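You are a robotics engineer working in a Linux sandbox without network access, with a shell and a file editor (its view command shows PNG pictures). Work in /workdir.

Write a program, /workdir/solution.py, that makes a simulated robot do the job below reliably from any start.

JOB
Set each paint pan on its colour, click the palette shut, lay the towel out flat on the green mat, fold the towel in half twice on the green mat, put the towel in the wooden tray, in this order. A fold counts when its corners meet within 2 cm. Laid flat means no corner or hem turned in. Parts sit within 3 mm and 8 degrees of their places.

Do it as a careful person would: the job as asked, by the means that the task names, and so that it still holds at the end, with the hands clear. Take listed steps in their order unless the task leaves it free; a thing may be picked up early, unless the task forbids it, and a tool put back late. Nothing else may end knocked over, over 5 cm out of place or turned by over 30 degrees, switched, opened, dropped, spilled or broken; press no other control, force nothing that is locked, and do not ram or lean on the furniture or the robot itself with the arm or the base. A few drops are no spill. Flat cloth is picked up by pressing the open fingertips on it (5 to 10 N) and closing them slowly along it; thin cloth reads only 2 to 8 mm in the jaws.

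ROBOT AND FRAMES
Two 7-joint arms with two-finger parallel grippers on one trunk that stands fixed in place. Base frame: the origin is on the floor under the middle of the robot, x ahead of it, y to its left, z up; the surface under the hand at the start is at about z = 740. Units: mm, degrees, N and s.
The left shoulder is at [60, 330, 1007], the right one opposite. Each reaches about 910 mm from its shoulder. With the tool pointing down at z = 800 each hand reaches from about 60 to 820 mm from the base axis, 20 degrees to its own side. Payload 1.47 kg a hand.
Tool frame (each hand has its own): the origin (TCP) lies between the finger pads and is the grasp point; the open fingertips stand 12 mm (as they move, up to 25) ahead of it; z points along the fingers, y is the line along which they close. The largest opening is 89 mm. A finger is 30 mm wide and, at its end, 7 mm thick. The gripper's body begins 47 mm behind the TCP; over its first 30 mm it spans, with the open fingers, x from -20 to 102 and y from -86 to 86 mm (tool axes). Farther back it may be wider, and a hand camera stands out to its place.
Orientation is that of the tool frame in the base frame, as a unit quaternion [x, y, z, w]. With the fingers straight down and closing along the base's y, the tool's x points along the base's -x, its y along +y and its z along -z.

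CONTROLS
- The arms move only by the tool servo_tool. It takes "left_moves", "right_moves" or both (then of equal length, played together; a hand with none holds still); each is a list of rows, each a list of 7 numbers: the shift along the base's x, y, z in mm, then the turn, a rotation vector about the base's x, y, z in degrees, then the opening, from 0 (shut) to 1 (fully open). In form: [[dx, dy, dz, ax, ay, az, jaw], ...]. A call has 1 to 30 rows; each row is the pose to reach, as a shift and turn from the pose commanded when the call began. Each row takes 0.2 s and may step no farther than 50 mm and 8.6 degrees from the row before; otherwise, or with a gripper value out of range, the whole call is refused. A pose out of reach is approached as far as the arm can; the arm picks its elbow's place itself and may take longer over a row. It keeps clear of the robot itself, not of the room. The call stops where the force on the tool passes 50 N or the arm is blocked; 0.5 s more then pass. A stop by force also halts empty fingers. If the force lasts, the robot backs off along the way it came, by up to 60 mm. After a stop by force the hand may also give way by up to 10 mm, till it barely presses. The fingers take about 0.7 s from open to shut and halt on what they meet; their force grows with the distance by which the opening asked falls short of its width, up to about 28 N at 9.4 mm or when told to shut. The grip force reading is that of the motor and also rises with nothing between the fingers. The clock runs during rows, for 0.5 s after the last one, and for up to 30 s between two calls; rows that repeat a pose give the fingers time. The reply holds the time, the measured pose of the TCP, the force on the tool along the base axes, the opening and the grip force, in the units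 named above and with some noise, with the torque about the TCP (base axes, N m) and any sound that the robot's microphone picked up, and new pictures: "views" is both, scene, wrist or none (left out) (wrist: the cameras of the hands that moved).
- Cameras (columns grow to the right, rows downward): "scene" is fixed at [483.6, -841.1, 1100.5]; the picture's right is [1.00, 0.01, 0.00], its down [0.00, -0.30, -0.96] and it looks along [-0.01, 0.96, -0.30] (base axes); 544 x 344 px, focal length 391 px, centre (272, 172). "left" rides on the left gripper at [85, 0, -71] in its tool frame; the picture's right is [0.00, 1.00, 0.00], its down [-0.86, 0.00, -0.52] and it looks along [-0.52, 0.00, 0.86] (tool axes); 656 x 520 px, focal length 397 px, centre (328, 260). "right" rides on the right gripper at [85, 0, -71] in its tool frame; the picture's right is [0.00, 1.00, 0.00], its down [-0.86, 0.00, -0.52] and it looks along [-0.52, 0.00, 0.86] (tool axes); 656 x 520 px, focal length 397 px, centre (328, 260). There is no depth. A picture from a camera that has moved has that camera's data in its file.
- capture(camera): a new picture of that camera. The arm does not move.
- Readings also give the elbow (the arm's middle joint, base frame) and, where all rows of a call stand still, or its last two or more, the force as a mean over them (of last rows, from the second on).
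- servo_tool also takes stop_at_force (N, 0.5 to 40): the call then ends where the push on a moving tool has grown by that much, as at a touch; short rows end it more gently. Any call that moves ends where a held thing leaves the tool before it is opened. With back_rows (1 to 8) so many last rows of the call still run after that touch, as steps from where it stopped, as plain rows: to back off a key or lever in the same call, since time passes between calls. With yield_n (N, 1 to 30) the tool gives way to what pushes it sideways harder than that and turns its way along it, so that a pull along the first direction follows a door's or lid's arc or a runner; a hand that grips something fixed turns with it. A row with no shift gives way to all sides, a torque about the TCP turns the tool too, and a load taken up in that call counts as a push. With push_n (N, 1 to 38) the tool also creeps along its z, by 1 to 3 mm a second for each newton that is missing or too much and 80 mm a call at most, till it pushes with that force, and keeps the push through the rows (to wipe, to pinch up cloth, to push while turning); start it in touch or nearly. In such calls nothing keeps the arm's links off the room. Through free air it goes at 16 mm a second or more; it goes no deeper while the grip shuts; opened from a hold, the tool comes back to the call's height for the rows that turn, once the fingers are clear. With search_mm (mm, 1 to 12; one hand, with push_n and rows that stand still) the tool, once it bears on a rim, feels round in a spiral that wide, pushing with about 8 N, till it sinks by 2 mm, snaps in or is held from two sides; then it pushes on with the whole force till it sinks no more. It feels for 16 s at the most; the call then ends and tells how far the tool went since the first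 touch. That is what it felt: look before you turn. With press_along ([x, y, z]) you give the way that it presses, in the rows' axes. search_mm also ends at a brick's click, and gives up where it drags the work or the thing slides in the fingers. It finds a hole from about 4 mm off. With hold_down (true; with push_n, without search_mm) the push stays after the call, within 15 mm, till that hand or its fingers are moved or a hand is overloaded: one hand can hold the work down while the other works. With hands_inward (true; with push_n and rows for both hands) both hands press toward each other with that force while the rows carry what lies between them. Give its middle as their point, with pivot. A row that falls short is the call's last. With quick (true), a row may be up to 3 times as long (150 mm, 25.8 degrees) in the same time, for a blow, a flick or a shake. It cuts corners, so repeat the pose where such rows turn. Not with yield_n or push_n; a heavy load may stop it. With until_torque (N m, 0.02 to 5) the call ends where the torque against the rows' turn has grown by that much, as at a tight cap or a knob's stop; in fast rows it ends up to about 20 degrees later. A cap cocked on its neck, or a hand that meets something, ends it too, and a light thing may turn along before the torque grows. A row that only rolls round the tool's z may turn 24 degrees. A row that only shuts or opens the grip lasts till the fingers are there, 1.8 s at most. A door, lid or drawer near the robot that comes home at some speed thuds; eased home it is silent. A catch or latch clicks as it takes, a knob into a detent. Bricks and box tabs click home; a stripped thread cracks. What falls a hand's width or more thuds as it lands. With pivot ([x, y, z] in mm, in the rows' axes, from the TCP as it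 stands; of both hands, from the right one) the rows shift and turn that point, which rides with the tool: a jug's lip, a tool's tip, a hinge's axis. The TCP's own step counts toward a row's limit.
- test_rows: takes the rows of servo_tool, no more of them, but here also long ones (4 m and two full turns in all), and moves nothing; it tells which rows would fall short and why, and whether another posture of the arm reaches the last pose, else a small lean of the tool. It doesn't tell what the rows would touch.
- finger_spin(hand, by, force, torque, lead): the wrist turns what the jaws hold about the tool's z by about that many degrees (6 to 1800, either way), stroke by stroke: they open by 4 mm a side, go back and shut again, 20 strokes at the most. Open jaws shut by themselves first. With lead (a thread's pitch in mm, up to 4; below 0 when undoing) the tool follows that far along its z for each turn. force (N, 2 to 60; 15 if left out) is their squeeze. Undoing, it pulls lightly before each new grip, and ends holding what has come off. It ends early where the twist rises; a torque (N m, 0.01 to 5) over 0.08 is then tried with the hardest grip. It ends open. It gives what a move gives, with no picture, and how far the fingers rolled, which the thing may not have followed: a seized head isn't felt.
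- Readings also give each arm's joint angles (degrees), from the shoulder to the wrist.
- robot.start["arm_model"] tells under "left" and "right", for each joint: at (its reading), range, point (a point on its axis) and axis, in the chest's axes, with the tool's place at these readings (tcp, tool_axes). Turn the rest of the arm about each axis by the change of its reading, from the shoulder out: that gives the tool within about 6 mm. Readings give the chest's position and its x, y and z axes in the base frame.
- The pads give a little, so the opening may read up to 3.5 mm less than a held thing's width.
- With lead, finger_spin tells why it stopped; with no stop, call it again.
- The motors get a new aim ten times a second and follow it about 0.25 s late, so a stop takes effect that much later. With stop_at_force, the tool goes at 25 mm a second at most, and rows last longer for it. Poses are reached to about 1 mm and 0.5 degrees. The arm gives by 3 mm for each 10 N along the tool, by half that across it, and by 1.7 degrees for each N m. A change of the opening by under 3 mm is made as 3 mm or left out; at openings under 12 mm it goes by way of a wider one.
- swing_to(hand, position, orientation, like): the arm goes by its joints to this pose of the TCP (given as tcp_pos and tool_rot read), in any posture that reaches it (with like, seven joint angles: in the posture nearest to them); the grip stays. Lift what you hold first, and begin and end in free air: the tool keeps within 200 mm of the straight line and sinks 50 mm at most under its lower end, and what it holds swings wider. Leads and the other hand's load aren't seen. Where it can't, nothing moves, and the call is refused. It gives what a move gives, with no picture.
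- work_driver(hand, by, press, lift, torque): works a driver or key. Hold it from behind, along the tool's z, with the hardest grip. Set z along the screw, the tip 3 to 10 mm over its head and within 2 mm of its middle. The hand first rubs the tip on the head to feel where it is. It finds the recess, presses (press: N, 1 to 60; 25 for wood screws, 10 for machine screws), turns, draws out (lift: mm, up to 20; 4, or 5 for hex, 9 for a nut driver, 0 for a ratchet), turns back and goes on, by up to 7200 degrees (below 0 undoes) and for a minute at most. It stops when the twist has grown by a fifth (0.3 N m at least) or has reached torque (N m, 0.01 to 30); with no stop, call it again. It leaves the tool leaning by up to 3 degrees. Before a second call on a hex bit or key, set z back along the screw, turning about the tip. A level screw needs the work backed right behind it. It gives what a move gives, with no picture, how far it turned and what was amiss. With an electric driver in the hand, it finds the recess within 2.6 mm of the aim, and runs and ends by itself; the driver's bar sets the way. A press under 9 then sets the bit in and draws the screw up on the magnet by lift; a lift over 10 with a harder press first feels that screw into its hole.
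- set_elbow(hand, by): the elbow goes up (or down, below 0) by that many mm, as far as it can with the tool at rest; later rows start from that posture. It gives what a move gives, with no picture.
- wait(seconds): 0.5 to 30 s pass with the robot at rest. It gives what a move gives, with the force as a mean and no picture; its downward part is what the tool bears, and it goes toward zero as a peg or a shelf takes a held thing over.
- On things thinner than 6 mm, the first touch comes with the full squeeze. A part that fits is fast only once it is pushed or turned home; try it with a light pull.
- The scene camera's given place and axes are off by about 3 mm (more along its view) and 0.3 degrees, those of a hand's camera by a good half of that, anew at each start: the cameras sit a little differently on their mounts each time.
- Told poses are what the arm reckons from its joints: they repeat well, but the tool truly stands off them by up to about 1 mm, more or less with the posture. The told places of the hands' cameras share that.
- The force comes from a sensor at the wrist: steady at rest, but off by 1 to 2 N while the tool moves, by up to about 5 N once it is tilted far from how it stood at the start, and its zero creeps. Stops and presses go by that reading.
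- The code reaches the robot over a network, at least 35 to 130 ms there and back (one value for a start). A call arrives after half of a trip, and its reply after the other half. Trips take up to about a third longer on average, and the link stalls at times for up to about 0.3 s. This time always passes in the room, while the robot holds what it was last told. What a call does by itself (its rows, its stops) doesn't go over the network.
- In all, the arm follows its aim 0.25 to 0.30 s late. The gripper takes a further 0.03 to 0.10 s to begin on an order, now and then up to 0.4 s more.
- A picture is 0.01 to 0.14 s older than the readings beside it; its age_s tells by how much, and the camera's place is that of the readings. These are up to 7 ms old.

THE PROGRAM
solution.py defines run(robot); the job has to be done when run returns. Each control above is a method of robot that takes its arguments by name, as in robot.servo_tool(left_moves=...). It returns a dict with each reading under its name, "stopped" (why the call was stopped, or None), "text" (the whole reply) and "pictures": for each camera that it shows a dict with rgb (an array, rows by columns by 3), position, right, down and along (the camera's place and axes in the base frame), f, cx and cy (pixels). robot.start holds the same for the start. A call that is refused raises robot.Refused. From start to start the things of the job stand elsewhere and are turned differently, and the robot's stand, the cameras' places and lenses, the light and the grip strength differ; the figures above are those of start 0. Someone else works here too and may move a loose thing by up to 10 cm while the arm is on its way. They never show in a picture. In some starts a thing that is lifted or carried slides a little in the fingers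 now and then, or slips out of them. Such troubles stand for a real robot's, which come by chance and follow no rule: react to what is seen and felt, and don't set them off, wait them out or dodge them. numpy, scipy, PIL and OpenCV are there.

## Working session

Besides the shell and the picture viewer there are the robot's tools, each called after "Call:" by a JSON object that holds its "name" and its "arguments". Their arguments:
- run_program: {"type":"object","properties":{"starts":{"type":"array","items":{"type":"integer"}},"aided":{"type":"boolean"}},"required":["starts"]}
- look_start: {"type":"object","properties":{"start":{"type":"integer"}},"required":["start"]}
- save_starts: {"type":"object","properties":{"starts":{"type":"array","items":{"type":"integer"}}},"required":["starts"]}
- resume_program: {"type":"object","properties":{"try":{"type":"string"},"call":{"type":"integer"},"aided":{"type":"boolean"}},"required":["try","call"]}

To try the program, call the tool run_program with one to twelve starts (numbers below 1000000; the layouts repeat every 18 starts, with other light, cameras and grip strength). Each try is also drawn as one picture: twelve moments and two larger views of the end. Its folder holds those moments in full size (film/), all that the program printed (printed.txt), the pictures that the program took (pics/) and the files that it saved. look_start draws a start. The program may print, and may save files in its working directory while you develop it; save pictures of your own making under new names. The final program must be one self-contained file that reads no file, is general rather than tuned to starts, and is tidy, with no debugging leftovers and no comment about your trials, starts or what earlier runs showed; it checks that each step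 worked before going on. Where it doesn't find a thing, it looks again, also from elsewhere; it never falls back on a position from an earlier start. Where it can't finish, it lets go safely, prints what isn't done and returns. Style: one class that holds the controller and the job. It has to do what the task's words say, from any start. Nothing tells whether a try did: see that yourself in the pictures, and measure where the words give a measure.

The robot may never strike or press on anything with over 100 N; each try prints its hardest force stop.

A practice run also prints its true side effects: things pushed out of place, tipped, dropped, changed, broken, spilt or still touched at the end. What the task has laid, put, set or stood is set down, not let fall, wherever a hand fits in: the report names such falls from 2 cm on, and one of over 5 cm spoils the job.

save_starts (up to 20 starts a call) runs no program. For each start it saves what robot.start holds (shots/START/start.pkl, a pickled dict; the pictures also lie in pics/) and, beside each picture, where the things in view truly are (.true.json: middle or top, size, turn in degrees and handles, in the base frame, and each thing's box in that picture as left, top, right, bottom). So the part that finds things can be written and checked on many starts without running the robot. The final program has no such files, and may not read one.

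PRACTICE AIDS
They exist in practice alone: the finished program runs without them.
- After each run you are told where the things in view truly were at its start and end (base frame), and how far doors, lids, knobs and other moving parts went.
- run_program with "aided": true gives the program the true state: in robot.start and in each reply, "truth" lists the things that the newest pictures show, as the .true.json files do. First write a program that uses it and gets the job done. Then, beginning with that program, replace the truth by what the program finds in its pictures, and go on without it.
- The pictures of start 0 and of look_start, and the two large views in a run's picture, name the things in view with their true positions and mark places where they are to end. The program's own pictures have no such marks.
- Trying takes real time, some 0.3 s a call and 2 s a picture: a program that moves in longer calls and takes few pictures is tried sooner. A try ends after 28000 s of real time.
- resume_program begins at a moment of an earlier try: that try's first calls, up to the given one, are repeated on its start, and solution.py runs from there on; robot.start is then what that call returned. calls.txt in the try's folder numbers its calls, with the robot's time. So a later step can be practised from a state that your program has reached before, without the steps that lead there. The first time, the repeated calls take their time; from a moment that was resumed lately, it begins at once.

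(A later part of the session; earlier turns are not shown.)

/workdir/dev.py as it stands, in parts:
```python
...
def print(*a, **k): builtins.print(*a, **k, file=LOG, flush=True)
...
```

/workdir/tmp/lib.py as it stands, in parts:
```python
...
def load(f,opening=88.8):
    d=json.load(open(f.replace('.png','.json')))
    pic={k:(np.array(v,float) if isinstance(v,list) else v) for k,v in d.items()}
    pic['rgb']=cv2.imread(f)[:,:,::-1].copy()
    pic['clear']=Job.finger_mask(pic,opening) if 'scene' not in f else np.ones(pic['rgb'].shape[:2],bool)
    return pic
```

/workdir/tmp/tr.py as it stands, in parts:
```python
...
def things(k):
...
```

```bash
cd /workdir && cat p2_paints.py
```

```text
    # ------------------------------------------------------------------ seeing the paints

    def look_down(self, xy, height, hand='right'):
        """A picture from straight above a place."""
        if self.tips(hand)[2] < self.table + 100:
            self.move({hand: self.shifted(hand, dz=60)})
        self.move({hand: self.viewpoint(hand, vec(*xy, self.table + height), vec(*xy, self.table), above=0)},
                  views='wrist')
        pic = self.picture(hand)
        self.untwist(hand)
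        return pic

    def right_of_mat(self):
        """Places to look down on, one after another, for the things that lie to the right of the mat."""
        middle = vec(self.mat[:, 0].mean() + 70, self.mat_low[1] - 110)
        return [middle + shift for shift in ((0, 0), (-110, -130), (110, -130), (60, 110), (-150, 60))]

    @staticmethod
    def whole_view(pic, z, cell=1.0):
        reach = 0.8 * (pic['position'][2] - z)
        return plan_view(pic, pic['position'][:2] - reach, pic['position'][:2] + reach, z, cell)

    def ground(self, place, along):
        """The height of what the palette or its lid lies on, at points along it; an end may be on the mat."""
        ends = [2.0 * self.on_mat(placed(place, (end, 0)), 2) for end in (-LID[0] / 2, LID[0] / 2)]
        return self.table + np.interp(along, (-LID[0] / 2, LID[0] / 2), ends)

    def fit_palette(self, pic, guess):
        """The palette's place, from the edges of its white frame and of its empty wells."""
        frame = border(FRAME, gap=2.0)
        edges = np.concatenate([frame] + [frame[frame[:, 2] != 0]] * 2 + [
            border(WELL, (PITCH * (k - WELLS // 2), 0), 2.0) * (1, 1, -1, -1) for k in range(self.filled, WELLS)])
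        white = np.log(pic['rgb'].min(2) + 25.0) / 0.6
        return fit_edges(pic, white, edges, guess, self.ground(guess, edges[:, 0]) + FRAME_TOP, (4.0, 2.0),
                         wall=FRAME_TOP - PAN_SEAT)

    def find_palette(self, pic):
        rgb, seen, xy = self.whole_view(pic, self.table + FRAME_TOP, 1.5)
        white = np.where(seen, rgb.min(2), np.median(rgb.min(2)[seen]))
        grid = np.stack(np.meshgrid(*[np.arange(-92, 93, 1.5)] * 2, indexing='ij'), -1)
        found = []
        for yaw in np.arange(0, 180, 3):
            along, across = abs(grid @ way(yaw)), abs(grid @ way(yaw + 90))
            frame = (along < FRAME[0] / 2) & (across < FRAME[1] / 2)
            frame &= ~((across < WELL[1] / 2) & (abs(wrap(along, PITCH)) < WELL[0] / 2) & (along < WELLS * PITCH / 2))
            rest = (along < FRAME[0] / 2 + 4) & (across < FRAME[1] / 2 + 5) & ~frame
            match = cv2.filter2D(white, -1, (frame / frame.sum() - rest / rest.sum()).astype(np.float32))
            found.append((match.max(), *xy.reshape(-1, 2)[match.argmax()], yaw))
        _, x, y, yaw = max(found)
        near = 90.0 if self.palette is None else self.palette[2]
        yaw = near + wrap(yaw - near, 180)
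        place, score = max((self.fit_palette(pic, vec(*placed(vec(x, y, yaw), (shift, 0)), yaw))
                            for shift in (-PITCH, 0, PITCH)), key=lambda fit: fit[1])
        print('palette', place.round(1), round(score, 2))
        return place if score > 0.35 else None

    def survey_palette(self):
        """Find the palette and look at it from close by; returns that picture."""
        spots = self.right_of_mat()
        for spot in spots if self.palette is None else [None] + spots:
            place = self.palette if spot is None else self.find_palette(self.look_down(spot, 430))
            if place is not None:
                pic = self.look_down(place[:2] - (10, 0), 230 + 10 * self.filled)
                place = self.find_palette(pic)
            if place is not None:
                self.palette = place
                return pic
        raise Unfinished('the palette was not found')

    def well(self, k):
        return vec(*placed(self.palette, (PITCH * (k - WELLS // 2), 0)), self.palette[2])

    def well_floor(self, k):
        return self.ground(self.palette, PITCH * (k - WELLS // 2)) + PAN_SEAT

    def over_palette(self, xy, margin):
        local = placed(vec(0, 0, -self.palette[2]), xy[:2] - self.palette[:2])
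        return (abs(local) < np.divide(LID, 2) + margin).all()

    def read_marks(self):
        """Note the colour in each empty well and the frame's white; its known size tells how the camera sits."""
        pic = self.survey_palette()
        self.sunk['right'] = max(np.arange(-8.0, 9), key=lambda d: self.fit_palette(
            dict(pic, position=pic['position'] + d * pic['along']), self.palette)[1])
        pic['position'] += self.sunk['right'] * pic['along']
        self.palette = self.fit_palette(pic, self.palette)[0]
        print('sunk', self.sunk)
        self.marks = [colour_at(pic, self.well(k), (8, 16), self.well_floor(k)) for k in range(WELLS)]
        strip = vec(*placed(self.palette, (0, (FRAME[1] + WELL[1]) / 4)), self.palette[2])
        self.white = colour_at(pic, strip, (150, 1), self.table + FRAME_TOP)
        print('marks', np.array(self.marks).tolist(), self.white)

    def unlike(self, colour, k):
        """How far a paint's hue is from that of a well; glare makes paint paler but leaves its hue."""
        paint, mark = (c / self.white - (c / self.white).mean() for c in (colour, self.marks[k]))
        if np.linalg.norm(mark) < 0.08:
            return np.linalg.norm(paint) / 0.08
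        return dist(unit(paint), unit(mark)) / 0.35 + max(0.0, 0.1 - np.linalg.norm(paint)) / 0.03

    @staticmethod
    def fit_pan(pic, guess, z, slack=(3.0, 9.0)):
        """A pan's place from the edges of its paint, how well they fit, and the paint's colour."""
        colour = colour_at(pic, guess, (8, 16), z)
        apart = np.linalg.norm(pic['rgb'] - colour.astype(np.float32), axis=-1)
        place, score = fit_edges(pic, -np.minimum(apart / 50, 1.5), border(SLAB), guess, z, slack)
        return place, score, colour_at(pic, place, (10, 20), z)

    @staticmethod
    def fit_held_pan(pic, guess, z):
        """The place of the pan in the fingers, whose foot is at z, from the white side that faces the camera."""
        edges = np.array([row for y in np.linspace(-11, 11, 12) for row in ((8.3, y, 1, 0, 0), (7.0, y, -1, 0, 13.6))]
                         + [(8.0, 15 * s, 0, s, h) for h in np.linspace(7, 13, 7) for s in (-1, 1)])
        white = np.log(pic['rgb'].min(2) + 25.0) / 0.4
        return fit_edges(dict(pic, clear=True), white, edges[:, :4], guess, z + edges[:, 4], (7.0, 5.0), 0.5)

    def has_rim(self, pic, place, z, colour):
        """Whether a patch of colour has a pan's white rim round it."""
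        ring = placed(place, border(np.add(SLAB, 1.6))[:, :2])
        px = project(pic, np.column_stack([ring, np.full(len(ring), z - 0.7)])).astype(np.float32) - 0.5
        rim = np.median(cv2.remap(pic['rgb'], px[None], None, cv2.INTER_LINEAR).min(2))
        grey = np.ptp(colour) < 0.2 * colour.max()
        return rim > max((1.5 if grey else 0.85) * colour.min(), 0.5 * self.white.min())

    def find_pans(self, pic):
        """Even patches of a pan's size with a white rim: their places, colours and how well their edges fit."""
        z = self.table + PAN_TOP
        rgb, seen, xy = self.whole_view(pic, z, 0.7)
        smooth = cv2.GaussianBlur(rgb, (0, 0), 1.0)
        steep = np.sqrt(sum(cv2.Sobel(smooth, -1, *d) ** 2 for d in ((0, 1), (1, 0))).sum(2)) / 8
        pans = []
        for level in (14, 9, 6, 4):
            for guess in boxes(opened(seen & (steep < level), 2), xy, np.subtract(SLAB, 3), 4.5):
                if all(dist(guess[:2], pan[0][:2]) > 10 for pan in pans):
                    place, score, colour = self.fit_pan(pic, guess, z)
                    if score > 0.28 and self.has_rim(pic, place, z, colour):
                        pans.append((place, colour, score))
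        return pans

    def locate_pans(self):
        """Where the pans for the empty wells are; they are sought on the palette itself last of all."""
        wells, pans = range(self.filled, WELLS), []

        def match(pans):
            cost = np.array([[min(self.unlike(colour, k) - score, 3.0) for _, colour, score in pans] for k in wells])
            print(cost.round(1).min(1) if pans else None, len(pans))
            return {wells[a]: pans[b][0] for a, b in zip(*optimize.linear_sum_assignment(cost)) if cost[a, b] < 1.0}

        for spot in self.right_of_mat():
            pans += [pan for pan in self.find_pans(self.look_down(spot, 400))
                     if not self.over_palette(pan[0], 0) and all(dist(pan[0][:2], other[0][:2]) > 12 for other in pans)]
            if len(match(pans)) == len(wells):
                return match(pans)
        return {**match(self.find_pans(self.look_down(self.palette[:2], 260))), **match(pans)}

    def is_seated(self, pic, k):
        z = self.well_floor(k) + PAN_TOP
        place, score, colour = self.fit_pan(pic, self.well(k), z, (3.0, 6.0))
        print('well', k, (place - self.well(k)).round(1), round(score, 2), colour, round(self.unlike(colour, k), 1))
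        return (score > 0.33 and self.has_rim(pic, place, z, colour) and self.unlike(colour, k) < 1.2
                and dist(place[:2], self.well(k)[:2]) < 4 and abs(place[2] - self.palette[2]) < 7)

    def count_seated(self):
        """How many wells, from the first on, hold their pans; one that should but seems not to gets a second look."""
        pic = self.survey_palette()
        for k in range(WELLS):
            if not self.is_seated(pic, k):
                if k >= self.filled or not self.is_seated(self.look_down(self.well(k)[:2], 220), k):
                    return k
        return WELLS

    def find_toppled(self, near, height):
        """The white patch of a pan's size that is nearest to a place: its place, turned its long way, and length."""
        pic = self.look_down(near[:2], height)
        rgb, seen, xy = plan_view(pic, near[:2] - height / 2, near[:2] + height / 2, self.table + 20, 0.5)
        light = rgb.min(2)
        white = seen & (light > (np.percentile(light[seen], 60) + np.percentile(light[seen], 99.9)) / 2)
        labels, count = ndimage.label(opened(white & (light > 0.8 * rgb.max(2)), 9))
        found = []
        for k in range(count):
            middle, sides, yaw = cv2.minAreaRect(xy[labels == k + 1].astype(np.float32))
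            if 15 < max(sides) < 42 and min(sides) < 30:
                found.append((vec(*middle, yaw + 90 * (sides[0] > sides[1])), max(sides)))
        print('toppled', found)
        return min(found, key=lambda patch: dist(patch[0][:2], near[:2]), default=(None, None))

    def teal(self, rgb):
        """About 1 on the lid and 0 on the table, the mat and whatever is white."""
        tint = chroma(rgb) - chroma(self.white)
        return np.clip(np.minimum((tint[..., 0] - 0.1) / 0.4, (0.11 - tint[..., 1]) / 0.14), 0, 1)

    def fit_lid(self, pic, guess, z, slack):
        return fit_edges(pic, 1.5 * self.teal(pic['rgb']), border(LID, gap=2.0), guess, z - 1, slack, 1.0, LID_TOP - 2)

    def locate_lid(self):
        z = self.table + LID_TOP
        for spot in self.right_of_mat():
            pic = self.look_down(spot - (0, 80), 400)
            rgb, seen, xy = self.whole_view(pic, z)
            teal = opened(seen & (self.teal(cv2.blur(rgb, (3, 3))) > 0.5), 6)
            for guess in boxes(teal, xy, np.add(LID, 4), 18):
                place, score = self.fit_lid(pic, guess, z, (9.0, 3.0))
                print('lid', guess.round(1), place.round(1), round(score, 2))
                if score > 0.2:
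                    return place
        raise Unfinished('the lid was not found')

    # ------------------------------------------------------------------ handling the pans and the lid

    def holding(self, place, z, hold):
        """The right hand's pose that brings the thing in it to a place, with the fingertips at the height z."""
        yaw = place[2] - hold[2]
        return self.pose('right', placed(vec(*place[:2], yaw), -hold[:2]), z, yaw,
                         lean=placed(vec(0, 0, yaw), hold[3:]))

    def hold_on(self, place):
        """How a thing at this place sits in the right hand: its place and the tool's lean, in the hand's frame."""
        pose = self.measured('right')
        back = vec(0, 0, -pose[3])
        tips = pose[:3] + axes(pose)[:, 2] * ahead(self.cmd['right'][6])
        return vec(*placed(back, place[:2] - tips[:2]), wrap(place[2] - pose[3], 180),
                   *placed(back, self.cmd['right'][4:6]))

    def lower(self, pose, force):
        """Feel the right hand's way down to a pose; returns how far above it the hand met something."""
        self.move({'right': pose}, step=3.0, stop_at_force=force)
        return self.measured('right')[2] - pose[2] + 0.3 * max(0.0, self.force('right')[2] - force)

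    def feel(self, xy, yaw, high, low):
        """The height at which the right hand's shut fingertips meet something, coming down from high."""
        self.move({'right': [self.pose('right', xy, high + 20, yaw, 0), self.pose('right', xy, high, yaw, 0)]})
        return low + self.lower(self.pose('right', xy, low), 3)

    def hover(self, place, height, jaw, unsure):
        """Look at a thing from close by; returns the height of its foot, which is felt where it is unsure."""
        foot = self.table + sum(self.on_mat(place[:2], margin) for margin in (-8, 8))
        self.move({'right': self.shifted('right', dz=max(0.0, self.table + 58 - self.tips('right')[2]))})
        if unsure:
            top = self.feel(place[:2], place[2], self.table + height + 30, self.table + height - 3)
            foot = top - height - 1 if top > foot + height + 3.5 else foot
        self.move({'right': self.pose('right', place[:2], foot + height + 44, place[2], jaw)}, views='wrist')
        return foot

    def grasp(self, xy, z, yaw, width, known=True):
        """From above, take a thing of this width, or of about this width, between the right hand's fingertips."""
        jaw, self.gripped = width + 10, width
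        self.move({'right': [self.pose('right', xy, z + 22, yaw, jaw)]})
        if not self.move({'right': self.pose('right', xy, z, yaw, jaw)}, step=6, stop_at_force=6):
            raise Mishap('something is in the way of the fingers')
        rise = ahead(width) - ahead(jaw)
        self.move({'right': [self.shifted('right', dz=rise, jaw=j) for j in (jaw, width - 12 if known else 1)]})
        self.gripped = width if known else max(self.opening('right'), 16)
        self.check_grip()
        if z < self.table + 11:
            self.taken = self.cmd['right'].copy()

    def check_grip(self):
        if not -5 < self.opening('right') - self.gripped < 2.5:
            raise Mishap('the fingers do not hold it')

    def release(self):
        jaw = max(self.gripped, self.opening('right')) + 9 if self.cmd['right'][6] < self.gripped else None
        self.move({'right': [self.shifted('right', dz=0.5, jaw=jaw), self.shifted('right', dz=45, jaw=jaw)]}, step=25)

    def seat(self, place, z, hold, short, force):
        """Lower what the right hand holds into its place, trying a little to the sides where it meets a rim."""
        rim = 0.0
        for offset in ((0, 0), (1.3, 0), (-1.3, 0), (0, 1.4), (0, -1.4), (2.6, 0), (-2.6, 0),
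                       (2, 1.8), (2, -1.8), (-2, 1.8), (-2, -1.8)):
            pose = self.holding(vec(*placed(place, self.bias + offset), place[2]), z, hold)
            above = pose + vec(0, 0, max(2 * short + 5, rim + 3), 0, 0, 0, 0)
            self.move({'right': [self.shifted('right', dz=3 * any(offset)), above, above]}, step=12)
            self.check_grip()
            left = self.lower(pose - vec(0, 0, 1, 0, 0, 0, 0), force) - 1
            print('seat', offset, round(left, 1))
            self.check_grip()
            if left < max(short, rim - 2 * short):
                self.bias = 0.9 * self.bias + 0.6 * vec(*offset)
                return
            rim = max(rim, left)
        self.bias = vec(0, 0)
        raise Mishap('it does not go in')

    def put_back(self):
        """After a mishap: set down what the right hand may still hold where it was taken, and draw the hand up."""
        if 0 < self.cmd['right'][6] < self.opening('right') - 5 and self.taken is not None:
            pose = vec(*self.taken[:6], self.cmd['right'][6])
            above = pose + vec(0, 0, 28, 0, 0, 0, 0)
            self.move({'right': [self.shifted('right', dz=max(0.0, above[2] - self.cmd['right'][2])), above]})
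            self.lower(pose, 4)
        self.release()

    def set_pan(self, k, place, unsure):
        """Take the pan at a place by its ends and set it into its well, with the fingers clear of the pan before."""
        out = heading(place[:2] - SHOULDER['right'][:2]) + 50
        place = vec(*place[:2], out + wrap(place[2] - out, 180))
        foot = self.hover(place, PAN_TOP, 40, unsure)
        place, score, colour = self.fit_pan(self.picture('right'), place, foot + PAN_TOP, (5.0, 9.0))
        print('near', k, place.round(1), round(score, 2), colour)
        if score < 0.25 or self.unlike(colour, k) > 1.5:
            raise Mishap('the pan is not where it was seen')
        self.grasp(placed(place, (6.0 * (k > 0), 0)), foot + 7.5, place[2], PAN_LENGTH)
        hold, high = self.hold_on(place), max(self.table + 35, foot + 18)
        self.move({'right': [self.shifted('right', dz=high - foot - 7.5), self.holding(self.well(k), high, hold)]},
                  step=[30, 40], views='wrist')
        self.check_grip()
        pic, pose = self.picture('right'), self.measured('right')
        place, score = self.fit_held_pan(pic, vec(*self.well(k)[:2], pose[3]), pose[2] - ahead(PAN_LENGTH) - 7.5)
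        palette, fit = self.fit_palette(pic, self.palette)
        print('held', place.round(1), round(score, 2), 'palette', palette.round(1), round(fit, 2), hold.round(1), self.hold_on(place).round(1))
        if min(fit, score) < 0.35:
            raise Mishap('the pan or its well is not where it should be')
        self.palette = palette
        self.seat(self.well(k), self.well_floor(k) + 7.5, self.hold_on(place), 2.4, 4)
        self.release()

    def turn_upright(self, near):
        """Roll a toppled pan over on the mat, face by face, until it shows its paint."""
        spot = self.mat_low + (230, 90)
        for _ in range(5):
            place, _ = self.find_toppled(near, 330)
            place, length = (None, None) if place is None else self.find_toppled(place, 200)
            if place is None:
                return
            yaw = 50 + wrap(place[2] - 50, 180)
            top = self.feel(place[:2], yaw, self.table + 55, self.table + 10)
            self.move({'right': self.shifted('right', dz=15)})
            self.grasp(place[:2] + 5 * way(yaw), top - 10, yaw, length + 2, known=False)
            rolled = [self.pose('right', spot, self.table + z, 15, lean=65 * way(15)) for z in (30, 17.5)]
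            high = max(self.table + 33, top + 5)
            self.move({'right': [self.shifted('right', dz=high - top + 10), self.pose('right', spot, high, 15), rolled[0]]})
            self.lower(rolled[1], 3)
            self.release()
            near = spot

    def fill_palette(self):
        """Set the pans into their wells, from one end of the palette to the other."""
        self.read_marks()
        doubtful, lost = None, self.palette
        for _ in range(10):
            places = self.locate_pans()
            try:
                if self.filled not in places:
                    self.turn_upright(lost)
                while self.filled in places:
                    self.set_pan(self.filled, places[self.filled], self.filled == doubtful)
                    self.filled += 1
            except Mishap as mishap:
                print('MISHAP', mishap)
                lost = self.tips('right')
                self.put_back()
            self.filled = doubtful = self.count_seated()
            if self.filled == WELLS:
                return
        raise Unfinished('not every pan is in its well')

    def put_lid_on(self, place, unsure):
        """Take the lid, look at the palette from both sides with the lid in the hand, and lower it on."""
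        out = heading(place[:2] - SHOULDER['right'][:2]) + 30
        place = vec(*place[:2], out + wrap(place[2] - out, 180))
        foot = self.hover(vec(*placed(place, (15, 0)), place[2]), LID_TOP, 62, unsure)
        place, score = self.fit_lid(self.picture('right'), place, foot + LID_TOP, (7.0, 3.0))
        print('lid near', place.round(1), score)
        if score < 0.25:
            raise Mishap('the lid is not where it was seen')
        self.grasp(placed(place, (15, 0)), foot + 8, place[2], LID[1])
        hold, high, sights = self.hold_on(place), max(self.table + 39, foot + 20), []
        self.move({'right': self.shifted('right', dz=high - foot - 8)}, step=30)
        for side in (-66, 66):
            beside = vec(*placed(self.palette, (0, side)), self.palette[2])
            self.move({'right': self.holding(beside, high, hold)}, step=40, views='wrist')
            self.check_grip()
            pic = self.picture('right')
            palette, fit = self.fit_palette(pic, self.palette)
            place, score = self.fit_lid(pic, beside, self.measured('right')[2] - ahead(LID[1]) + LID_TOP - 8, (7.0, 4.0))
            print('held', place.round(1), round(score, 2), 'palette', palette.round(1), round(fit, 2), hold.round(1), self.hold_on(place).round(1))
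            if min(fit, score) < 0.25:
                raise Mishap('the lid or the palette is not where it should be')
            sights.append(palette)
        self.palette, self.bias = np.mean(sights, axis=0), vec(0, 0)
        self.seat(self.palette, self.well_floor(WELLS // 2) + 8, self.hold_on(place), 5.0, 8)
        self.release()

    def press_lid(self):
        """Press the lid that lies on the palette until it has snapped home."""
        for along, push in ((0, 26), (-45, 26), (45, 26), (0, 38)):
            top = self.ground(self.palette, along) + PAN_SEAT + LID_TOP
            proud = self.feel(placed(self.palette, (along, 0)), self.palette[2], top + 13, top - 4) - top
            print('lid top', proud)
            if -3 < proud < 9:
                self.move({'right': [self.cmd['right']] * 7}, push_n=push)
            self.move({'right': self.shifted('right', dz=30)})
            if not -3 < proud < 9:
                break
            if proud < 3 and ('snap' in self.heard or 'click' in self.heard or push > 30):
                return
        raise Mishap('the lid does not snap shut')

    def shut_palette(self):
        self.taken = None
        for turn in range(6):
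            place, self.heard = self.locate_lid(), ''
            try:
                if turn and not self.over_palette(place, 25):
                    self.survey_palette()
                self.put_lid_on(place, turn > 0)
                return self.press_lid()
            except Mishap as mishap:
                print('MISHAP', mishap)
                self.put_back()
        raise Unfinished('the palette is not shut')
```

```bash
cd /workdir && ls runs | tail -30; ls tmp; cat tmp/lib.py tmp/tr.py tmp/sn.sh tmp/sc.sh tmp/mo.py; ls runs/051_start1* ; python3 -c "
import json
d=json.load(open('shots/0/pics/000_scene.true.json'))
for t in (d if isinstance(d,list) else d.get('things',d)):
    if 'towel' in t['name'] or 'tray' in t['name']: print(t)
"
```

```text
035_start0
036_start0
037_start0
038_start0
039_start0
040_start0
041_start0
042_start0
043_start0
044_start0
045_start0
046_start0
047_start0
048_start0
049_start1
049_start2
049_start3
049_start4
049_start5
049_start6
050_start1
050_start10
050_start2
050_start7
050_start8
050_start9
051_start10
051_start11
051_start12
051_start8
a.png
b.png
body027.py
body030.py
body032.py
body034.py
body037.py
body039.py
body040.py
body042.py
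body043.py
body045.py
body047.py
crop.py
head_fold.py
lib.py
m.png
m1.png
m2.png
m_l0.png
m_l1.png
m_r0.png
m_r1.png
m_s0.png
m_s1.png
mo.py
mont.py
sc.sh
show.sh
sn.sh
t1.py
t2.py
t3.py
t5.py
t6.py
t7.py
t8.py
tr.py
tri.py
import json,cv2,sys,numpy as np
sys.path.insert(0,'/workdir')
from solution import *
def load(f,opening=88.8):
    d=json.load(open(f.replace('.png','.json')))
    pic={k:(np.array(v,float) if isinstance(v,list) else v) for k,v in d.items()}
    pic['rgb']=cv2.imread(f)[:,:,::-1].copy()
    pic['clear']=Job.finger_mask(pic,opening) if 'scene' not in f else np.ones(pic['rgb'].shape[:2],bool)
    return pic
import json,glob,numpy as np
def things(k):
    out=[]
    for f in sorted(glob.glob(f'/workdir/shots/{k}/pics/*.true.json')):
        t=json.load(open(f))
        for x in (t if isinstance(t,list) else t['things']):
            c=x.get('centre',x.get('top'))
            if not any(o['name']==x['name'] and o.get('centre',o.get('top'))==c for o in out): out.append(x)
    return out
#!/bin/bash
# sn.sh run cols scale : montage of snaps + last survey
cd /workdir; d=$(ls -d runs/$1_*|head -1)
python3 -c "
import cv2,glob
fs=[f for f in sorted(glob.glob('$d/v*')) if cv2.imread(f).shape[0]>500]
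if fs: cv2.imwrite('$d/s_z.png',cv2.resize(cv2.imread(fs[-1])[60:400,200:600],(286,243),interpolation=cv2.INTER_AREA))"
python3 tmp/mo.py tmp/m.png ${2:-3} ${3:-1.1} $d/s_*.png
#!/bin/bash
# sc.sh run cols scale [x0 x1 y0 y1]: scene crops + snaps
cd /workdir; d=$(ls -d runs/$1_*|head -1)
python3 - <<P
import cv2,glob
d='$d'
for f in sorted(glob.glob(d+'/pics/*scene.png'))[1:]:
    im=cv2.imread(f)[${6:-10}:${7:-240},${4:-200}:${5:-400}]
    cv2.imwrite(d+'/s_sc'+f.split('/')[-1][:3]+'.png',cv2.resize(im,None,fx=1.7,fy=1.7))
P
tmp/sn.sh $1 $2 $3
import sys,cv2,numpy as np,glob,os
# usage: mo.py out cols scale files...
out,cols,sc=sys.argv[1],int(sys.argv[2]),float(sys.argv[3])
ims=[]
for f in sys.argv[4:]:
    im=cv2.imread(f)
    im=cv2.resize(im,None,fx=sc,fy=sc,interpolation=cv2.INTER_AREA if sc<1 else cv2.INTER_CUBIC)
    cv2.putText(im,os.path.basename(f)[:-4],(4,14),0,0.5,(0,255,255),1)
    ims.append(im)
H=max(i.shape[0] for i in ims);W=max(i.shape[1] for i in ims)
rows=(len(ims)+cols-1)//cols
M=np.zeros((H*rows,W*cols,3),np.uint8)
for k,im in enumerate(ims):
    r,c=divmod(k,cols);M[r*H:r*H+im.shape[0],c*W:c*W+im.shape[1]]=im
cv2.imwrite(out,M)
runs/051_start10:
calls.txt
film
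film.png
log.txt
pics
printed.txt
solution.py

runs/051_start11:
calls.txt
film
film.png
log.txt
pics
printed.txt
solution.py

runs/051_start12:
calls.txt
film
film.png
log.txt
pics
printed.txt
solution.py
{'name': 'towel', 'centre': [754.0, -119.0, 758.0], 'corners': [[638.0, -95.0, 744.0], [807.0, -238.0, 750.0], [844.0, -93.0, 749.0], [659.0, -1.0, 753.0]], 'top_z': 798.0, 'own_corners': [[761.0, -69.0, 754.0], [821.0, -216.0, 741.0], [757.0, -147.0, 772.0], [662.0, -9.0, 741.0]], 'lies_open': 0.26, 'box': [349, 207, 464, 268]}
{'name': 'cloth tray', 'top': [318.0, -150.0, 745.0], 'size': [240.0, 185.0], 'yaw': -90.0}
{'name': 'wooden tray', 'centre': [318.0, -150.0, 752.0], 'size': [250.0, 195.0, 25.0], 'yaw': -90.0, 'tilt': 0, 'foot_top_z': [740.0, 765.0], 'box': [116, 209, 244, 280]}
```

```bash
cd /workdir && for r in 025 026 046 047; do echo "=== $r"; sed -n '/^def run(robot)/,$p' runs/${r}_start0/solution.py; done; cat runs/025_start0/printed.txt | cut -c1-220 | head -120
```

```text
=== 025
def run(robot):
    j = Job(robot)
    T = truth(robot.start)
    H = np.array([t for t in robot.start['truth'] if t['name'] == 'towel'][0]['centre'])[:2]
    j.move({'right': j.pose('right', (450, -300), 950, 30, 36)})
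    j.find_mat()
    p = H + (-45, 20)
    j.move({'left': j.pose('left', (400, 520), 1050), 'right': j.flush('right', p, 850, 20, 60)})
    j.pinch({'right': (p, 20)}, span=60, z=746)
    j.carry({'right': [j.pose('right', p, 900), j.pose('right', p + (-70, 70), 1100)]})
    y = j.spread('right')
    cloth, bare, xy = j.survey((440, y + 160))
    q, st = j.outline(cloth, xy); print(q, st)
    a = unit(q[1] + q[2] - q[0] - q[3]); u = unit(q[2] - q[1])
    R, L = q[1] - 20 * a + 24 * u, q[2] - 20 * a - 24 * u
    j.slide({'right': (R, R + (115, -2)), 'left': (L, L + (115, 2))})
    cloth, bare, xy = j.survey((510, y + 160))
    q, st = j.outline(cloth, xy); print(q, st)
=== 026
def run(robot):
    j = Job(robot)
    known_mat(j, 490, 305); j.ncall = 39
    j.facing = {'left': 90, 'right': -90}
    y = 80.0; span = 294.0
    right = vec(330, y)
    path = [(330, 290, 0), (215, 215, 0), (55, 70, 0), (-25, 45, 0), (-25, 30, 0), (8, 7, 12)]
    P = [j.abreast(right + (s, w), span - 2 * w, h, 45) for s, h, w in path]
    j.carry({h: [p[h] for p in P] for h in HANDS}, step=[48, 36, 36, 30, 20, 14])
    unpinch(j, HANDS)
    cloth, bare, xy = j.survey((440, y + 150))
    q, st = j.outline(cloth, xy); print(q.round(), st)
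    a = unit(q[1] + q[2] - q[0] - q[3]); u = unit(q[2] - q[1])
    R, L = q[1] - 20 * a + 24 * u, q[2] - 20 * a - 24 * u
    j.slide({'right': (R, R + (115, -2)), 'left': (L, L + (115, 2))})
    cloth, bare, xy = j.survey((510, y + 150))
    q, st = j.outline(cloth, xy); print(q.round(), st)
=== 046
def run(robot):
    j = Job(robot)
    known_mat(j, 490, 305); j.ncall = 48
    j.T = truth(robot.start)
    q, st = j.outline(*j.cloth_view('left')[::2]); print(q.round(), st)
    for h in HANDS: j.untwist(h)
    A = vec(420, 130)
    fold1(j, q, A, 45)
    G = handover(j, A, 45)
    page(j, 45, G)
    j.survey((500, 320)); gaps3(j)
=== 047
def run(robot):
    j = Job(robot)
    known_mat(j, 490, 305); j.ncall = 54
    j.T = truth(robot.start)
    A = vec(420, 130)
    G = handover(j, A, 45)
    page(j, 45, G)
    P, a = packet(j, (500, 320), 45)
    transport(j, P, a, (318, -150))
    TOWEL [[761, -69, 754], [821, -216, 741], [757, -147, 772], [662, -9, 741]] 0.26 798.0
[1 servo t=4.4 +4.4 real 9] r 450 -299.8 974.4 29.9 -0.2 -0.1 35.6 F[-0.1, 0.0, 0.4] g0.1
[2 servo t=9.3 +4.9 real 8] l 421.8 265.7 1150.2 -15.5 31.3 0.2 88.8 F[-0.7, -0.6, -0.8] g0.0
[3 servo t=10.4 +1.1 real 3] l 419.8 279.3 1163.5 0.1 34.3 -0.1 88.8 F[-0.9, 0.1, -0.7] g0.0
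    TOWEL [[761, -69, 754], [821, -216, 741], [757, -147, 772], [662, -9, 741]] 0.26 798.0
[4 servo t=12.8 +2.4 real 3] l 400 519.9 1062.6 -0.2 0.1 -0.2 88.8 F[0.1, -0.3, -0.2] g0.0 r 709.3 -99.4 870.9 19.9 -0.1 -0 60.4 F[0.2, -0.1, 0.7] g0.0
[5 servo t=15.0 +2.2 real 7] r 708.6 -99.2 766.8 20 0.1 0.1 60.4 F[0.1, 0.3, 1.1] g0.1
[6 servo t=17.6 +2.6 real 13] r 709.7 -99.3 769.6 19.9 0.2 0.2 4 F[-0.9, -0.4, 3.4] g27.4
[7 servo t=20.0 +2.4 real 19] r 635 -30.3 1121.4 20 8.8 4.5 4 F[1.0, 0.1, -1.4] g28.3
[8 servo t=22.9 +2.9 real 29] l 370.7 498.5 1060.3 0.4 38 -46.4 88.8 F[-0.4, 0.2, -1.7] g0.1 r 422.2 245.8 1271.8 20 19.1 30.6 4 F[-0.1, 0.0, 0.3] g28.0
    TOWEL [[412, 310, 994], [450, 233, 1070], [471, 244, 1247], [445, 260, 1105]] 0.1 1283.0
length 300.0
[9 servo t=26.6 +3.7 real 22] r 429.6 -21.9 895.4 20.1 0 0 4 F[-0.1, 0.0, -0.2] g28.1
tip [408. 164.] [430. -22. 872.] (array([ 0.10336605, -0.99464338]), np.float64(142.09353319244417))
[10 servo t=30.1 +3.5 real 29] l 411.3 135.4 854.8 6 0.2 -0.1 45.6 F[0.1, -0.1, 0.2] g0.1
    TOWEL [[376, 145, 743], [503, 66, 743], [469, -39, 865], [394, 9, 743]] 0.23 907.0
corner left [408. 164.] [ 0.1  -0.99] [(array([358., 147.]), array([ 0.94219165, -0.33507445]), np.float64(79.73308971252642))]
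[11 servo t=33.7 +3.6 real 25] l 400.3 132.4 767.1 70.2 -0.2 0.3 46 F[-0.7, 0.5, 5.6] g0.3
[12 servo t=36.0 +2.3 real 11] l 401.7 132 769 70.5 0.2 0.1 7.6 F[0.4, 0.2, 7.1] g19.9
[13 servo t=36.8 +0.8 real 6] l 398.8 132.6 805 70.5 0 0.2 3.2 F[0.3, 0.2, -0.1] g7.4
[14 servo t=39.1 +2.3 real 28] l 430.3 38.1 1165.7 70.5 0 0 3.2 F[0.4, -2.3, -1.9] g7.0 r 429.7 -151.2 1037.4 20.1 0.1 0.1 4 F[0.1, 2.2, 1.5] g27.7
[15 servo t=40.6 +1.5 real 12] r 429.6 -151.9 1035.5 19.9 -0 0.2 88.4 F[0.0, 0.4, 0.5] g0.1
[16 servo t=44.2 +3.6 real 13] l 428.4 39.3 1276.4 70.4 3.9 -2.9 3.2 F[-0.1, 0.2, -0.3] g7.1 r 370.5 -202.9 1060.5 0.1 37.3 47.1 88.4 F[0.2, 0.1, 0.3] g0.1
    TOWEL [[425, 57, 1236], [465, 85, 913], [489, 34, 805], [403, 56, 999]] 0.1 1267.0
length 448.3584957452649
[17 servo t=47.4 +3.2 real 11] l 429.4 317.9 1044.4 70.4 0.1 -0.1 3.2 F[-0.2, -0.2, -0.2] g7.1
tip [491.  99.] [ 430.          318.         1020.35849575] (array([0.07236183, 0.99737845]), np.float64(83.12839516515352))
[18 servo t=50.8 +3.4 real 10] r 493.4 128.9 855.8 -4.1 0.2 -0 45.6 F[0.0, 0.3, -0.1] g0.1
    TOWEL [[426, 338, 1004], [466, 249, 743], [494, 96, 743], [420, 277, 771]] 0.18 1035.0
corner right [491.  99.] [0.07 1.  ] [(array([493.,  97.]), array([-0.14826377,  0.98894785]), np.float64(85.39193213357159))]
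[19 servo t=53.1 +2.3 real 12] r 486.9 140.7 767.5 8.6 -0 0.2 45.6 F[-0.4, -0.3, 3.0] g1.0
[20 servo t=55.3 +2.2 real 17] r 487.3 141.9 769.8 8.6 -0 0.3 2.8 F[-1.1, -0.2, 6.1] g12.5
[21 servo t=56.2 +0.9 real 8] r 485.3 139 803.3 8.6 -0.2 -0.1 2.4 F[-0.4, -0.5, -1.0] g12.6
[22 servo t=59.8 +3.6 real 15] l 290.1 382.6 1041.2 0.1 0 0 3.2 F[-0.1, -0.0, -0.2] g6.5 r 289.1 84 1041 -0.2 -0 -0.1 2.4 F[-0.1, -0.1, 0.2] g12.6
stretch 300 -0.05
[23 servo t=61.1 +1.3 real 5] l 290 398.8 1041.1 0.2 0 0 3.2 F[0.0, 0.1, -0.0] g6.6 r 289.2 83.8 1041 -0.2 -0 -0.1 2.4 F[0.2, -0.2, 0.1] g12.5
stretch 316 -0.135
[24 servo t=62.3 +1.2 real 5] l 289.7 414.5 1041.7 0.1 0 0 3.2 F[-0.0, 0.2, -0.2] g7.1 r 289.2 83.8 1041 -0.2 -0 -0.1 2.4 F[0.1, -0.2, 0.1] g12.6
stretch 332 -0.16
[25 servo t=63.6 +1.3 real 7] l 289.7 431.2 1041.6 0.2 0 -0.1 3.2 F[0.1, 0.1, 0.1] g6.8 r 289.2 83.9 1041 -0.2 -0 -0.1 2.4 F[0.1, -0.1, 0.1] g12.7
stretch 348 -0.095
[26 servo t=64.8 +1.2 real 8] l 290.6 446.7 1041.4 0.1 0 0 3.2 F[0.1, -0.2, -0.1] g7.2 r 289.2 83.8 1041 -0.2 -0 -0.1 2.4 F[0.2, 0.0, 0.3] g12.8
stretch 364 0.135
[27 servo t=66.1 +1.3 real 9] l 290.1 463 1041.3 0.1 0 -0.1 3.2 F[-0.1, -0.5, -0.2] g7.3 r 289.2 83.9 1041 -0.2 0 -0 2.4 F[0.1, 0.3, 0.3] g12.4
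stretch 380 0.38
[28 servo t=67.3 +1.2 real 10] l 290.1 472.3 1041.1 0.1 0 -0.1 3.2 F[-0.1, -0.6, -0.0] g7.5 r 289.2 84 1041 -0.2 0 -0 2.4 F[0.1, 0.6, 0.3] g12.6
stretch 390 0.605
[29 servo t=70.8 +3.5 real 22] l 601.1 471 772.5 0.1 -0.1 -0.1 3.2 F[-0.4, -1.1, 3.4] g7.4 r 600.2 83.2 771.9 -0.2 -0.1 -0.1 2.4 F[-0.3, 1.0, 1.3] g12.2
[30 servo t=72.3 +1.5 real 7] l 600 470.2 841.6 0.1 0.1 -0.1 44 F[0.1, -0.1, -0.7] g0.0
[31 servo t=75.3 +3.0 real 11] l 379.9 342.4 1109.1 -0.4 28.2 0 88.4 F[-0.6, -0.3, -0.6] g0.0
    TOWEL [[626, 484, 743], [501, 200, 743], [595, 67, 745], [395, 338, 743]] 0.54 767.0
[(array([394., 339.]), array([ 0.98923073, -0.1463645 ]), np.float64(107.29165230301639))]
[32 servo t=78.5 +3.2 real 23] l 424.4 334.6 855.4 81.6 -0.2 -0.1 46 F[-0.2, 0.0, 0.2] g0.1
    TOWEL [[626, 484, 743], [501, 200, 743], [595, 67, 745], [395, 338, 743]] 0.54 767.0
corner left [394. 339.] [ 0.99 -0.15] [(array([393., 338.]), array([ 0.99037876, -0.13838317]), np.float64(107.17847545459549))]
[33 servo t=80.6 +2.1 real 13] l 437.6 331.5 766.7 82.1 0 0 46.4 F[-0.2, 0.1, 3.3] g0.7
[34 servo t=82.8 +2.2 real 11] l 439.4 331.3 767.9 82.1 0.2 0.1 2.4 F[0.2, -0.1, 6.6] g11.8
[35 servo t=83.7 +0.9 real 5] l 437.3 330 804.7 82.1 0.2 -0 2.4 F[1.6, -2.3, -0.3] g11.9
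[36 servo t=86.0 +2.3 real 10] l 540 352.8 924.5 82.1 -0.1 0.1 2 F[0.2, -0.2, -0.1] g11.7 r 599.7 83.2 923.5 -0.2 -0.1 -0.1 2.4 F[0.2, 0.0, -0.2] g12.6
[37 servo t=88.4 +2.4 real 11] l 649.9 352.9 1075.6 45 0 -0.1 2 F[-0.0, -0.0, 0.2] g11.2 r 643.5 79 1074.1 -44.7 14.7 10.3 2.8 F[0.0, -0.1, 0.4] g12.2
stretch 270 -0.035
[38 servo t=89.7 +1.3 real 4] l 649.7 368.7 1075.7 45 0.2 -0.2 2 F[0.1, -0.2, -0.0] g10.9 r 643.4 79 1074 -44.7 14.7 10.3 2.8 F[0.1, -0.0, 0.0] g12.1
stretch 286 0.060000000000000005
[39 servo t=90.9 +1.2 real 4] l 649.8 382.8 1076.3 44.9 0.3 -0.4 2.4 F[0.1, -3.2, -0.1] g11.4 r 642.4 82.1 1074.2 -44.8 14.7 10.5 2.8 F[-0.1, 3.2, 0.0] g12.4
stretch 302 3.23
[40 servo t=95.4 +4.5 real 18] l 305.6 376.3 770.5 45 0.1 -0.2 2 F[0.2, -1.1, 0.9] g11.8 r 304.4 83.5 770.6 -45 -0.1 -0.1 2.8 F[-0.6, 1.2, 0.3] g12.6
[41 servo t=96.8 +1.4 real 5] l 305.9 377 840.7 45 0.2 0.3 44 F[0.2, 0.0, 0.0] g0.1 r 305 83.6 840.9 -44.9 -0.1 0 44 F[-0.6, 0.2, 0.0] g0.1
[42 servo t=99.9 +3.1 real 5] l 340 242.6 1109.1 -0.2 28.1 -0.1 88.8 F[-0.5, -0.2, -0.6] g0.0 r 420.3 -220.7 1003.4 -45 -0.1 -0.1 44 F[0.0, 0.1, 0.2] g0.0
    TOWEL [[547, 429, 743], [556, 45, 743], [279, 51, 744], [332, 370, 745]] 0.93 763.0
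[[279.31039429  33.07554626]
 [559.61169434  41.46739578]
 [554.66436768 433.95477295]
 [253.49827576 417.67562866]] 56.56504071587021
[43 servo t=104.2 +4.3 real 7] l 536 409.1 767.6 91 0.1 -0.1 0 F[-0.9, -0.0, 3.8] g20.4 r 539.6 65.7 767.8 -91 0.7 0.6 0 F[-0.6, -0.4, 3.1] g22.6
[44 servo t=108.1 +3.9 real 10] l 651 410.9 810.5 91 0.1 -0.1 0 F[0.1, -0.1, -0.1] g20.4 r 654.8 62.8 811.2 -91 0.7 0.6 0 F[-0.1, -0.1, 0.0] g22.8
[45 servo t=112.2 +4.1 real 5] l 409.6 243.2 1109 0 28.2 0 88.4 F[-0.7, -0.3, -0.5] g0.0 r 420.1 -221.9 1004.6 -45.1 0 0.1 0 F[-0.2, 0.4, -0.1] g22.5
    TOWEL [[661, 431, 743], [669, 44, 743], [380, 40, 743], [407, 380, 749]] 0.98 754.0
[[378.22921753  28.74914551]
 [670.70941162  41.46561432]
 [664.20507812 433.97116089]
 [367.27853394 422.9725647 ]] 33.592229636547735
```

View /workdir/runs/025_start0/film.png

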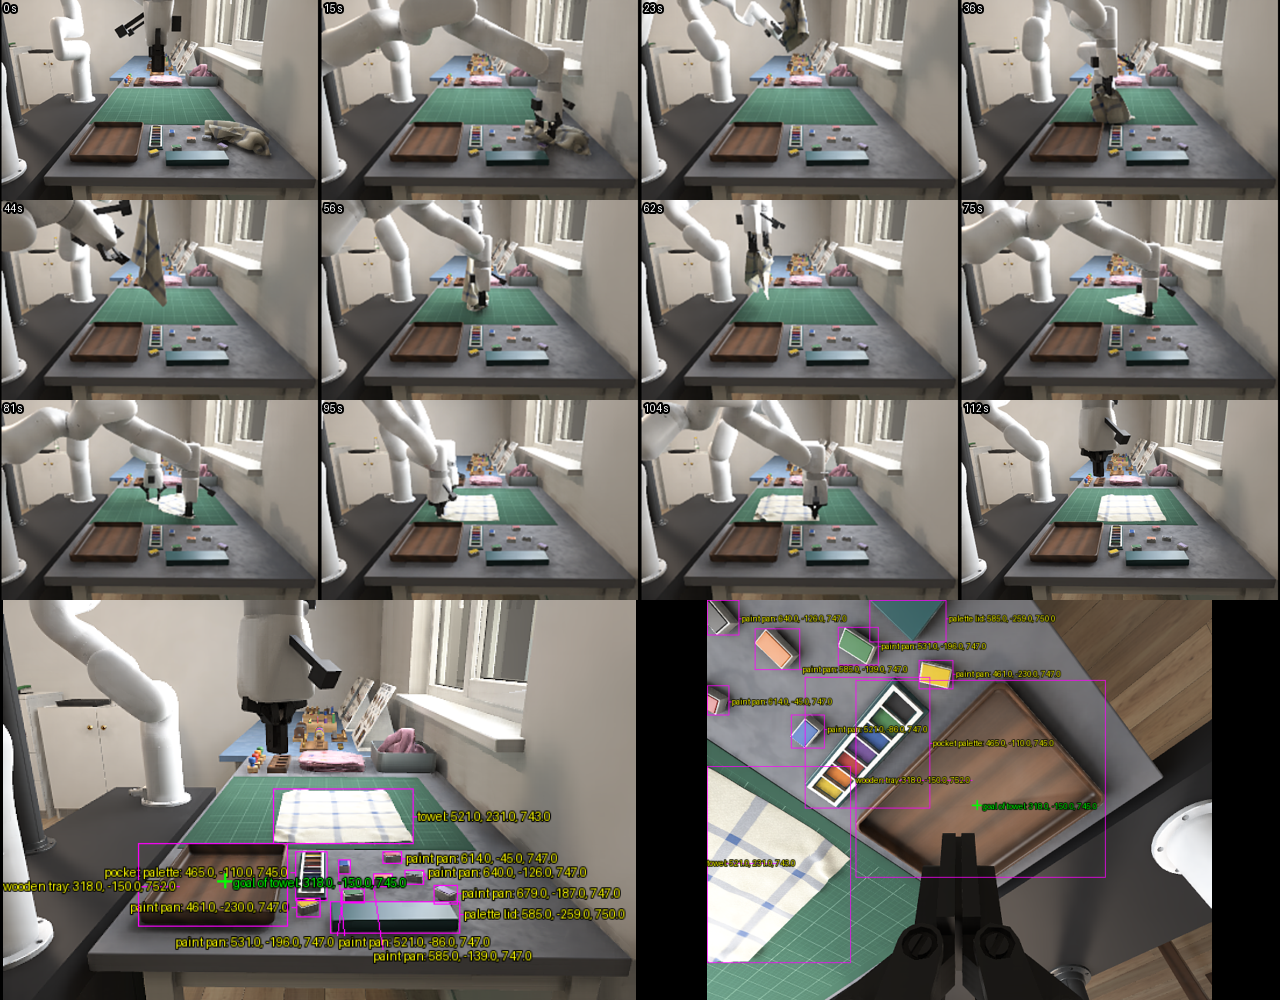

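```bash
cd /workdir && ls runs/049_start1/pics | head; python3 - <<'P'
import sys; sys.path.insert(0,'tmp')
from tr import things
for k in range(18):
    T=things(k)
    t=[x for x in T if x['name']=='towel']; tr=[x for x in T if x['name']=='wooden tray']; m=[x for x in T if 'mat' in x['name']]
    print(k, [ (x['centre'],x['top_z'],x['lies_open'], x['corners']) for x in t][:1], [(x['centre'],x['yaw']) for x in tr][:1], [x.get('centre',x.get('top')) for x in m][:1])
P
python3 tmp/mo.py tmp/m.png 3 0.62 $(for r in 049_start1 049_start3 049_start6 050_start7 050_start9 051_start12; do ls runs/$r/pics/*right.png | sed -n 2p; done)
```

```text
000_left.json
000_left.png
000_right.json
000_right.png
000_scene.json
000_scene.png
002_left.json
002_left.png
005_right.json
005_right.png
0 [([754.0, -119.0, 758.0], 798.0, 0.26, [[638.0, -95.0, 744.0], [807.0, -238.0, 750.0], [844.0, -93.0, 749.0], [659.0, -1.0, 753.0]])] [([318.0, -150.0, 752.0], -90.0)] [[490.0, 305.0, 742.0]]
1 [([826.0, -130.0, 758.0], 797.0, 0.27, [[706.0, -84.0, 741.0], [882.0, -243.0, 755.0], [915.0, -134.0, 752.0], [797.0, -15.0, 759.0]])] [([368.0, -200.0, 752.0], -90.0)] [[540.0, 255.0, 742.0]]
2 [([775.0, -122.0, 758.0], 799.0, 0.25, [[668.0, -73.0, 749.0], [810.0, -240.0, 762.0], [855.0, -127.0, 772.0], [721.0, 17.0, 750.0]])] [([318.0, -150.0, 752.0], -90.0)] [[490.0, 305.0, 742.0]]
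3 [([754.0, -219.0, 758.0], 798.0, 0.26, [[638.0, -195.0, 744.0], [807.0, -338.0, 750.0], [844.0, -192.0, 749.0], [659.0, -100.0, 753.0]])] [([318.0, -250.0, 752.0], -90.0)] [[490.0, 205.0, 742.0]]
4 [([777.0, -121.0, 758.0], 797.0, 0.25, [[661.0, -81.0, 745.0], [807.0, -239.0, 743.0], [855.0, -125.0, 761.0], [708.0, 4.0, 741.0]])] [([318.0, -150.0, 752.0], -90.0)] [[490.0, 305.0, 742.0]]
5 [([771.0, -118.0, 757.0], 797.0, 0.25, [[654.0, -69.0, 744.0], [837.0, -231.0, 769.0], [857.0, -219.0, 754.0], [688.0, 4.0, 741.0]])] [([318.0, -150.0, 752.0], -90.0)] [[490.0, 305.0, 742.0]]
6 [([833.0, -211.0, 757.0], 799.0, 0.25, [[716.0, -179.0, 742.0], [886.0, -326.0, 750.0], [914.0, -199.0, 751.0], [744.0, -94.0, 756.0]])] [([368.0, -250.0, 752.0], -90.0)] [[540.0, 205.0, 742.0]]
7 [([759.0, -215.0, 757.0], 792.0, 0.28, [[643.0, -209.0, 752.0], [820.0, -334.0, 760.0], [850.0, -202.0, 757.0], [669.0, -94.0, 743.0]])] [([318.0, -250.0, 752.0], -90.0)] [[490.0, 205.0, 742.0]]
8 [([759.0, -222.0, 757.0], 794.0, 0.26, [[637.0, -211.0, 742.0], [831.0, -332.0, 753.0], [849.0, -212.0, 758.0], [664.0, -102.0, 749.0]])] [([318.0, -300.0, 752.0], -90.0)] [[490.0, 155.0, 742.0]]
9 [([780.0, -256.0, 757.0], 797.0, 0.26, [[670.0, -208.0, 744.0], [832.0, -369.0, 757.0], [860.0, -228.0, 774.0], [709.0, -124.0, 741.0]])] [([318.0, -250.0, 752.0], -90.0)] [[490.0, 205.0, 742.0]]
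10 [([777.0, -199.0, 759.0], 796.0, 0.25, [[660.0, -174.0, 743.0], [819.0, -323.0, 745.0], [867.0, -173.0, 759.0], [680.0, -96.0, 741.0]])] [([318.0, -250.0, 752.0], -90.0)] [[490.0, 205.0, 742.0]]
11 [([776.0, -204.0, 758.0], 800.0, 0.25, [[667.0, -153.0, 745.0], [813.0, -330.0, 749.0], [859.0, -207.0, 768.0], [706.0, -68.0, 758.0]])] [([318.0, -250.0, 752.0], -90.0)] [[490.0, 205.0, 742.0]]
12 [([754.0, -169.0, 758.0], 798.0, 0.26, [[638.0, -145.0, 744.0], [807.0, -288.0, 750.0], [844.0, -143.0, 749.0], [659.0, -51.0, 753.0]])] [([318.0, -200.0, 752.0], -90.0)] [[490.0, 255.0, 742.0]]
13 [([775.0, -71.0, 762.0], 809.0, 0.25, [[666.0, -19.0, 758.0], [820.0, -187.0, 769.0], [851.0, -104.0, 741.0], [702.0, 77.0, 743.0]])] [([318.0, -150.0, 752.0], -90.0)] [[490.0, 305.0, 742.0]]
14 [([804.0, -269.0, 758.0], 798.0, 0.26, [[688.0, -245.0, 744.0], [857.0, -388.0, 750.0], [894.0, -243.0, 749.0], [709.0, -151.0, 753.0]])] [([368.0, -300.0, 752.0], -90.0)] [[540.0, 155.0, 742.0]]
15 [([760.0, -79.0, 755.0], 791.0, 0.26, [[637.0, -50.0, 744.0], [809.0, -195.0, 744.0], [846.0, -42.0, 753.0], [678.0, 53.0, 743.0]])] [([318.0, -150.0, 752.0], -90.0)] [[490.0, 305.0, 742.0]]
16 [([774.0, -226.0, 757.0], 797.0, 0.28, [[693.0, -277.0, 751.0], [843.0, -317.0, 758.0], [827.0, -156.0, 741.0], [696.0, -107.0, 741.0]])] [([318.0, -250.0, 752.0], -90.0)] [[490.0, 205.0, 742.0]]
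17 [([758.0, 4.0, 759.0], 799.0, 0.26, [[645.0, 56.0, 748.0], [798.0, -117.0, 762.0], [833.0, 33.0, 772.0], [682.0, 141.0, 750.0]])] [([318.0, -50.0, 752.0], -90.0)] [[490.0, 405.0, 742.0]]
```

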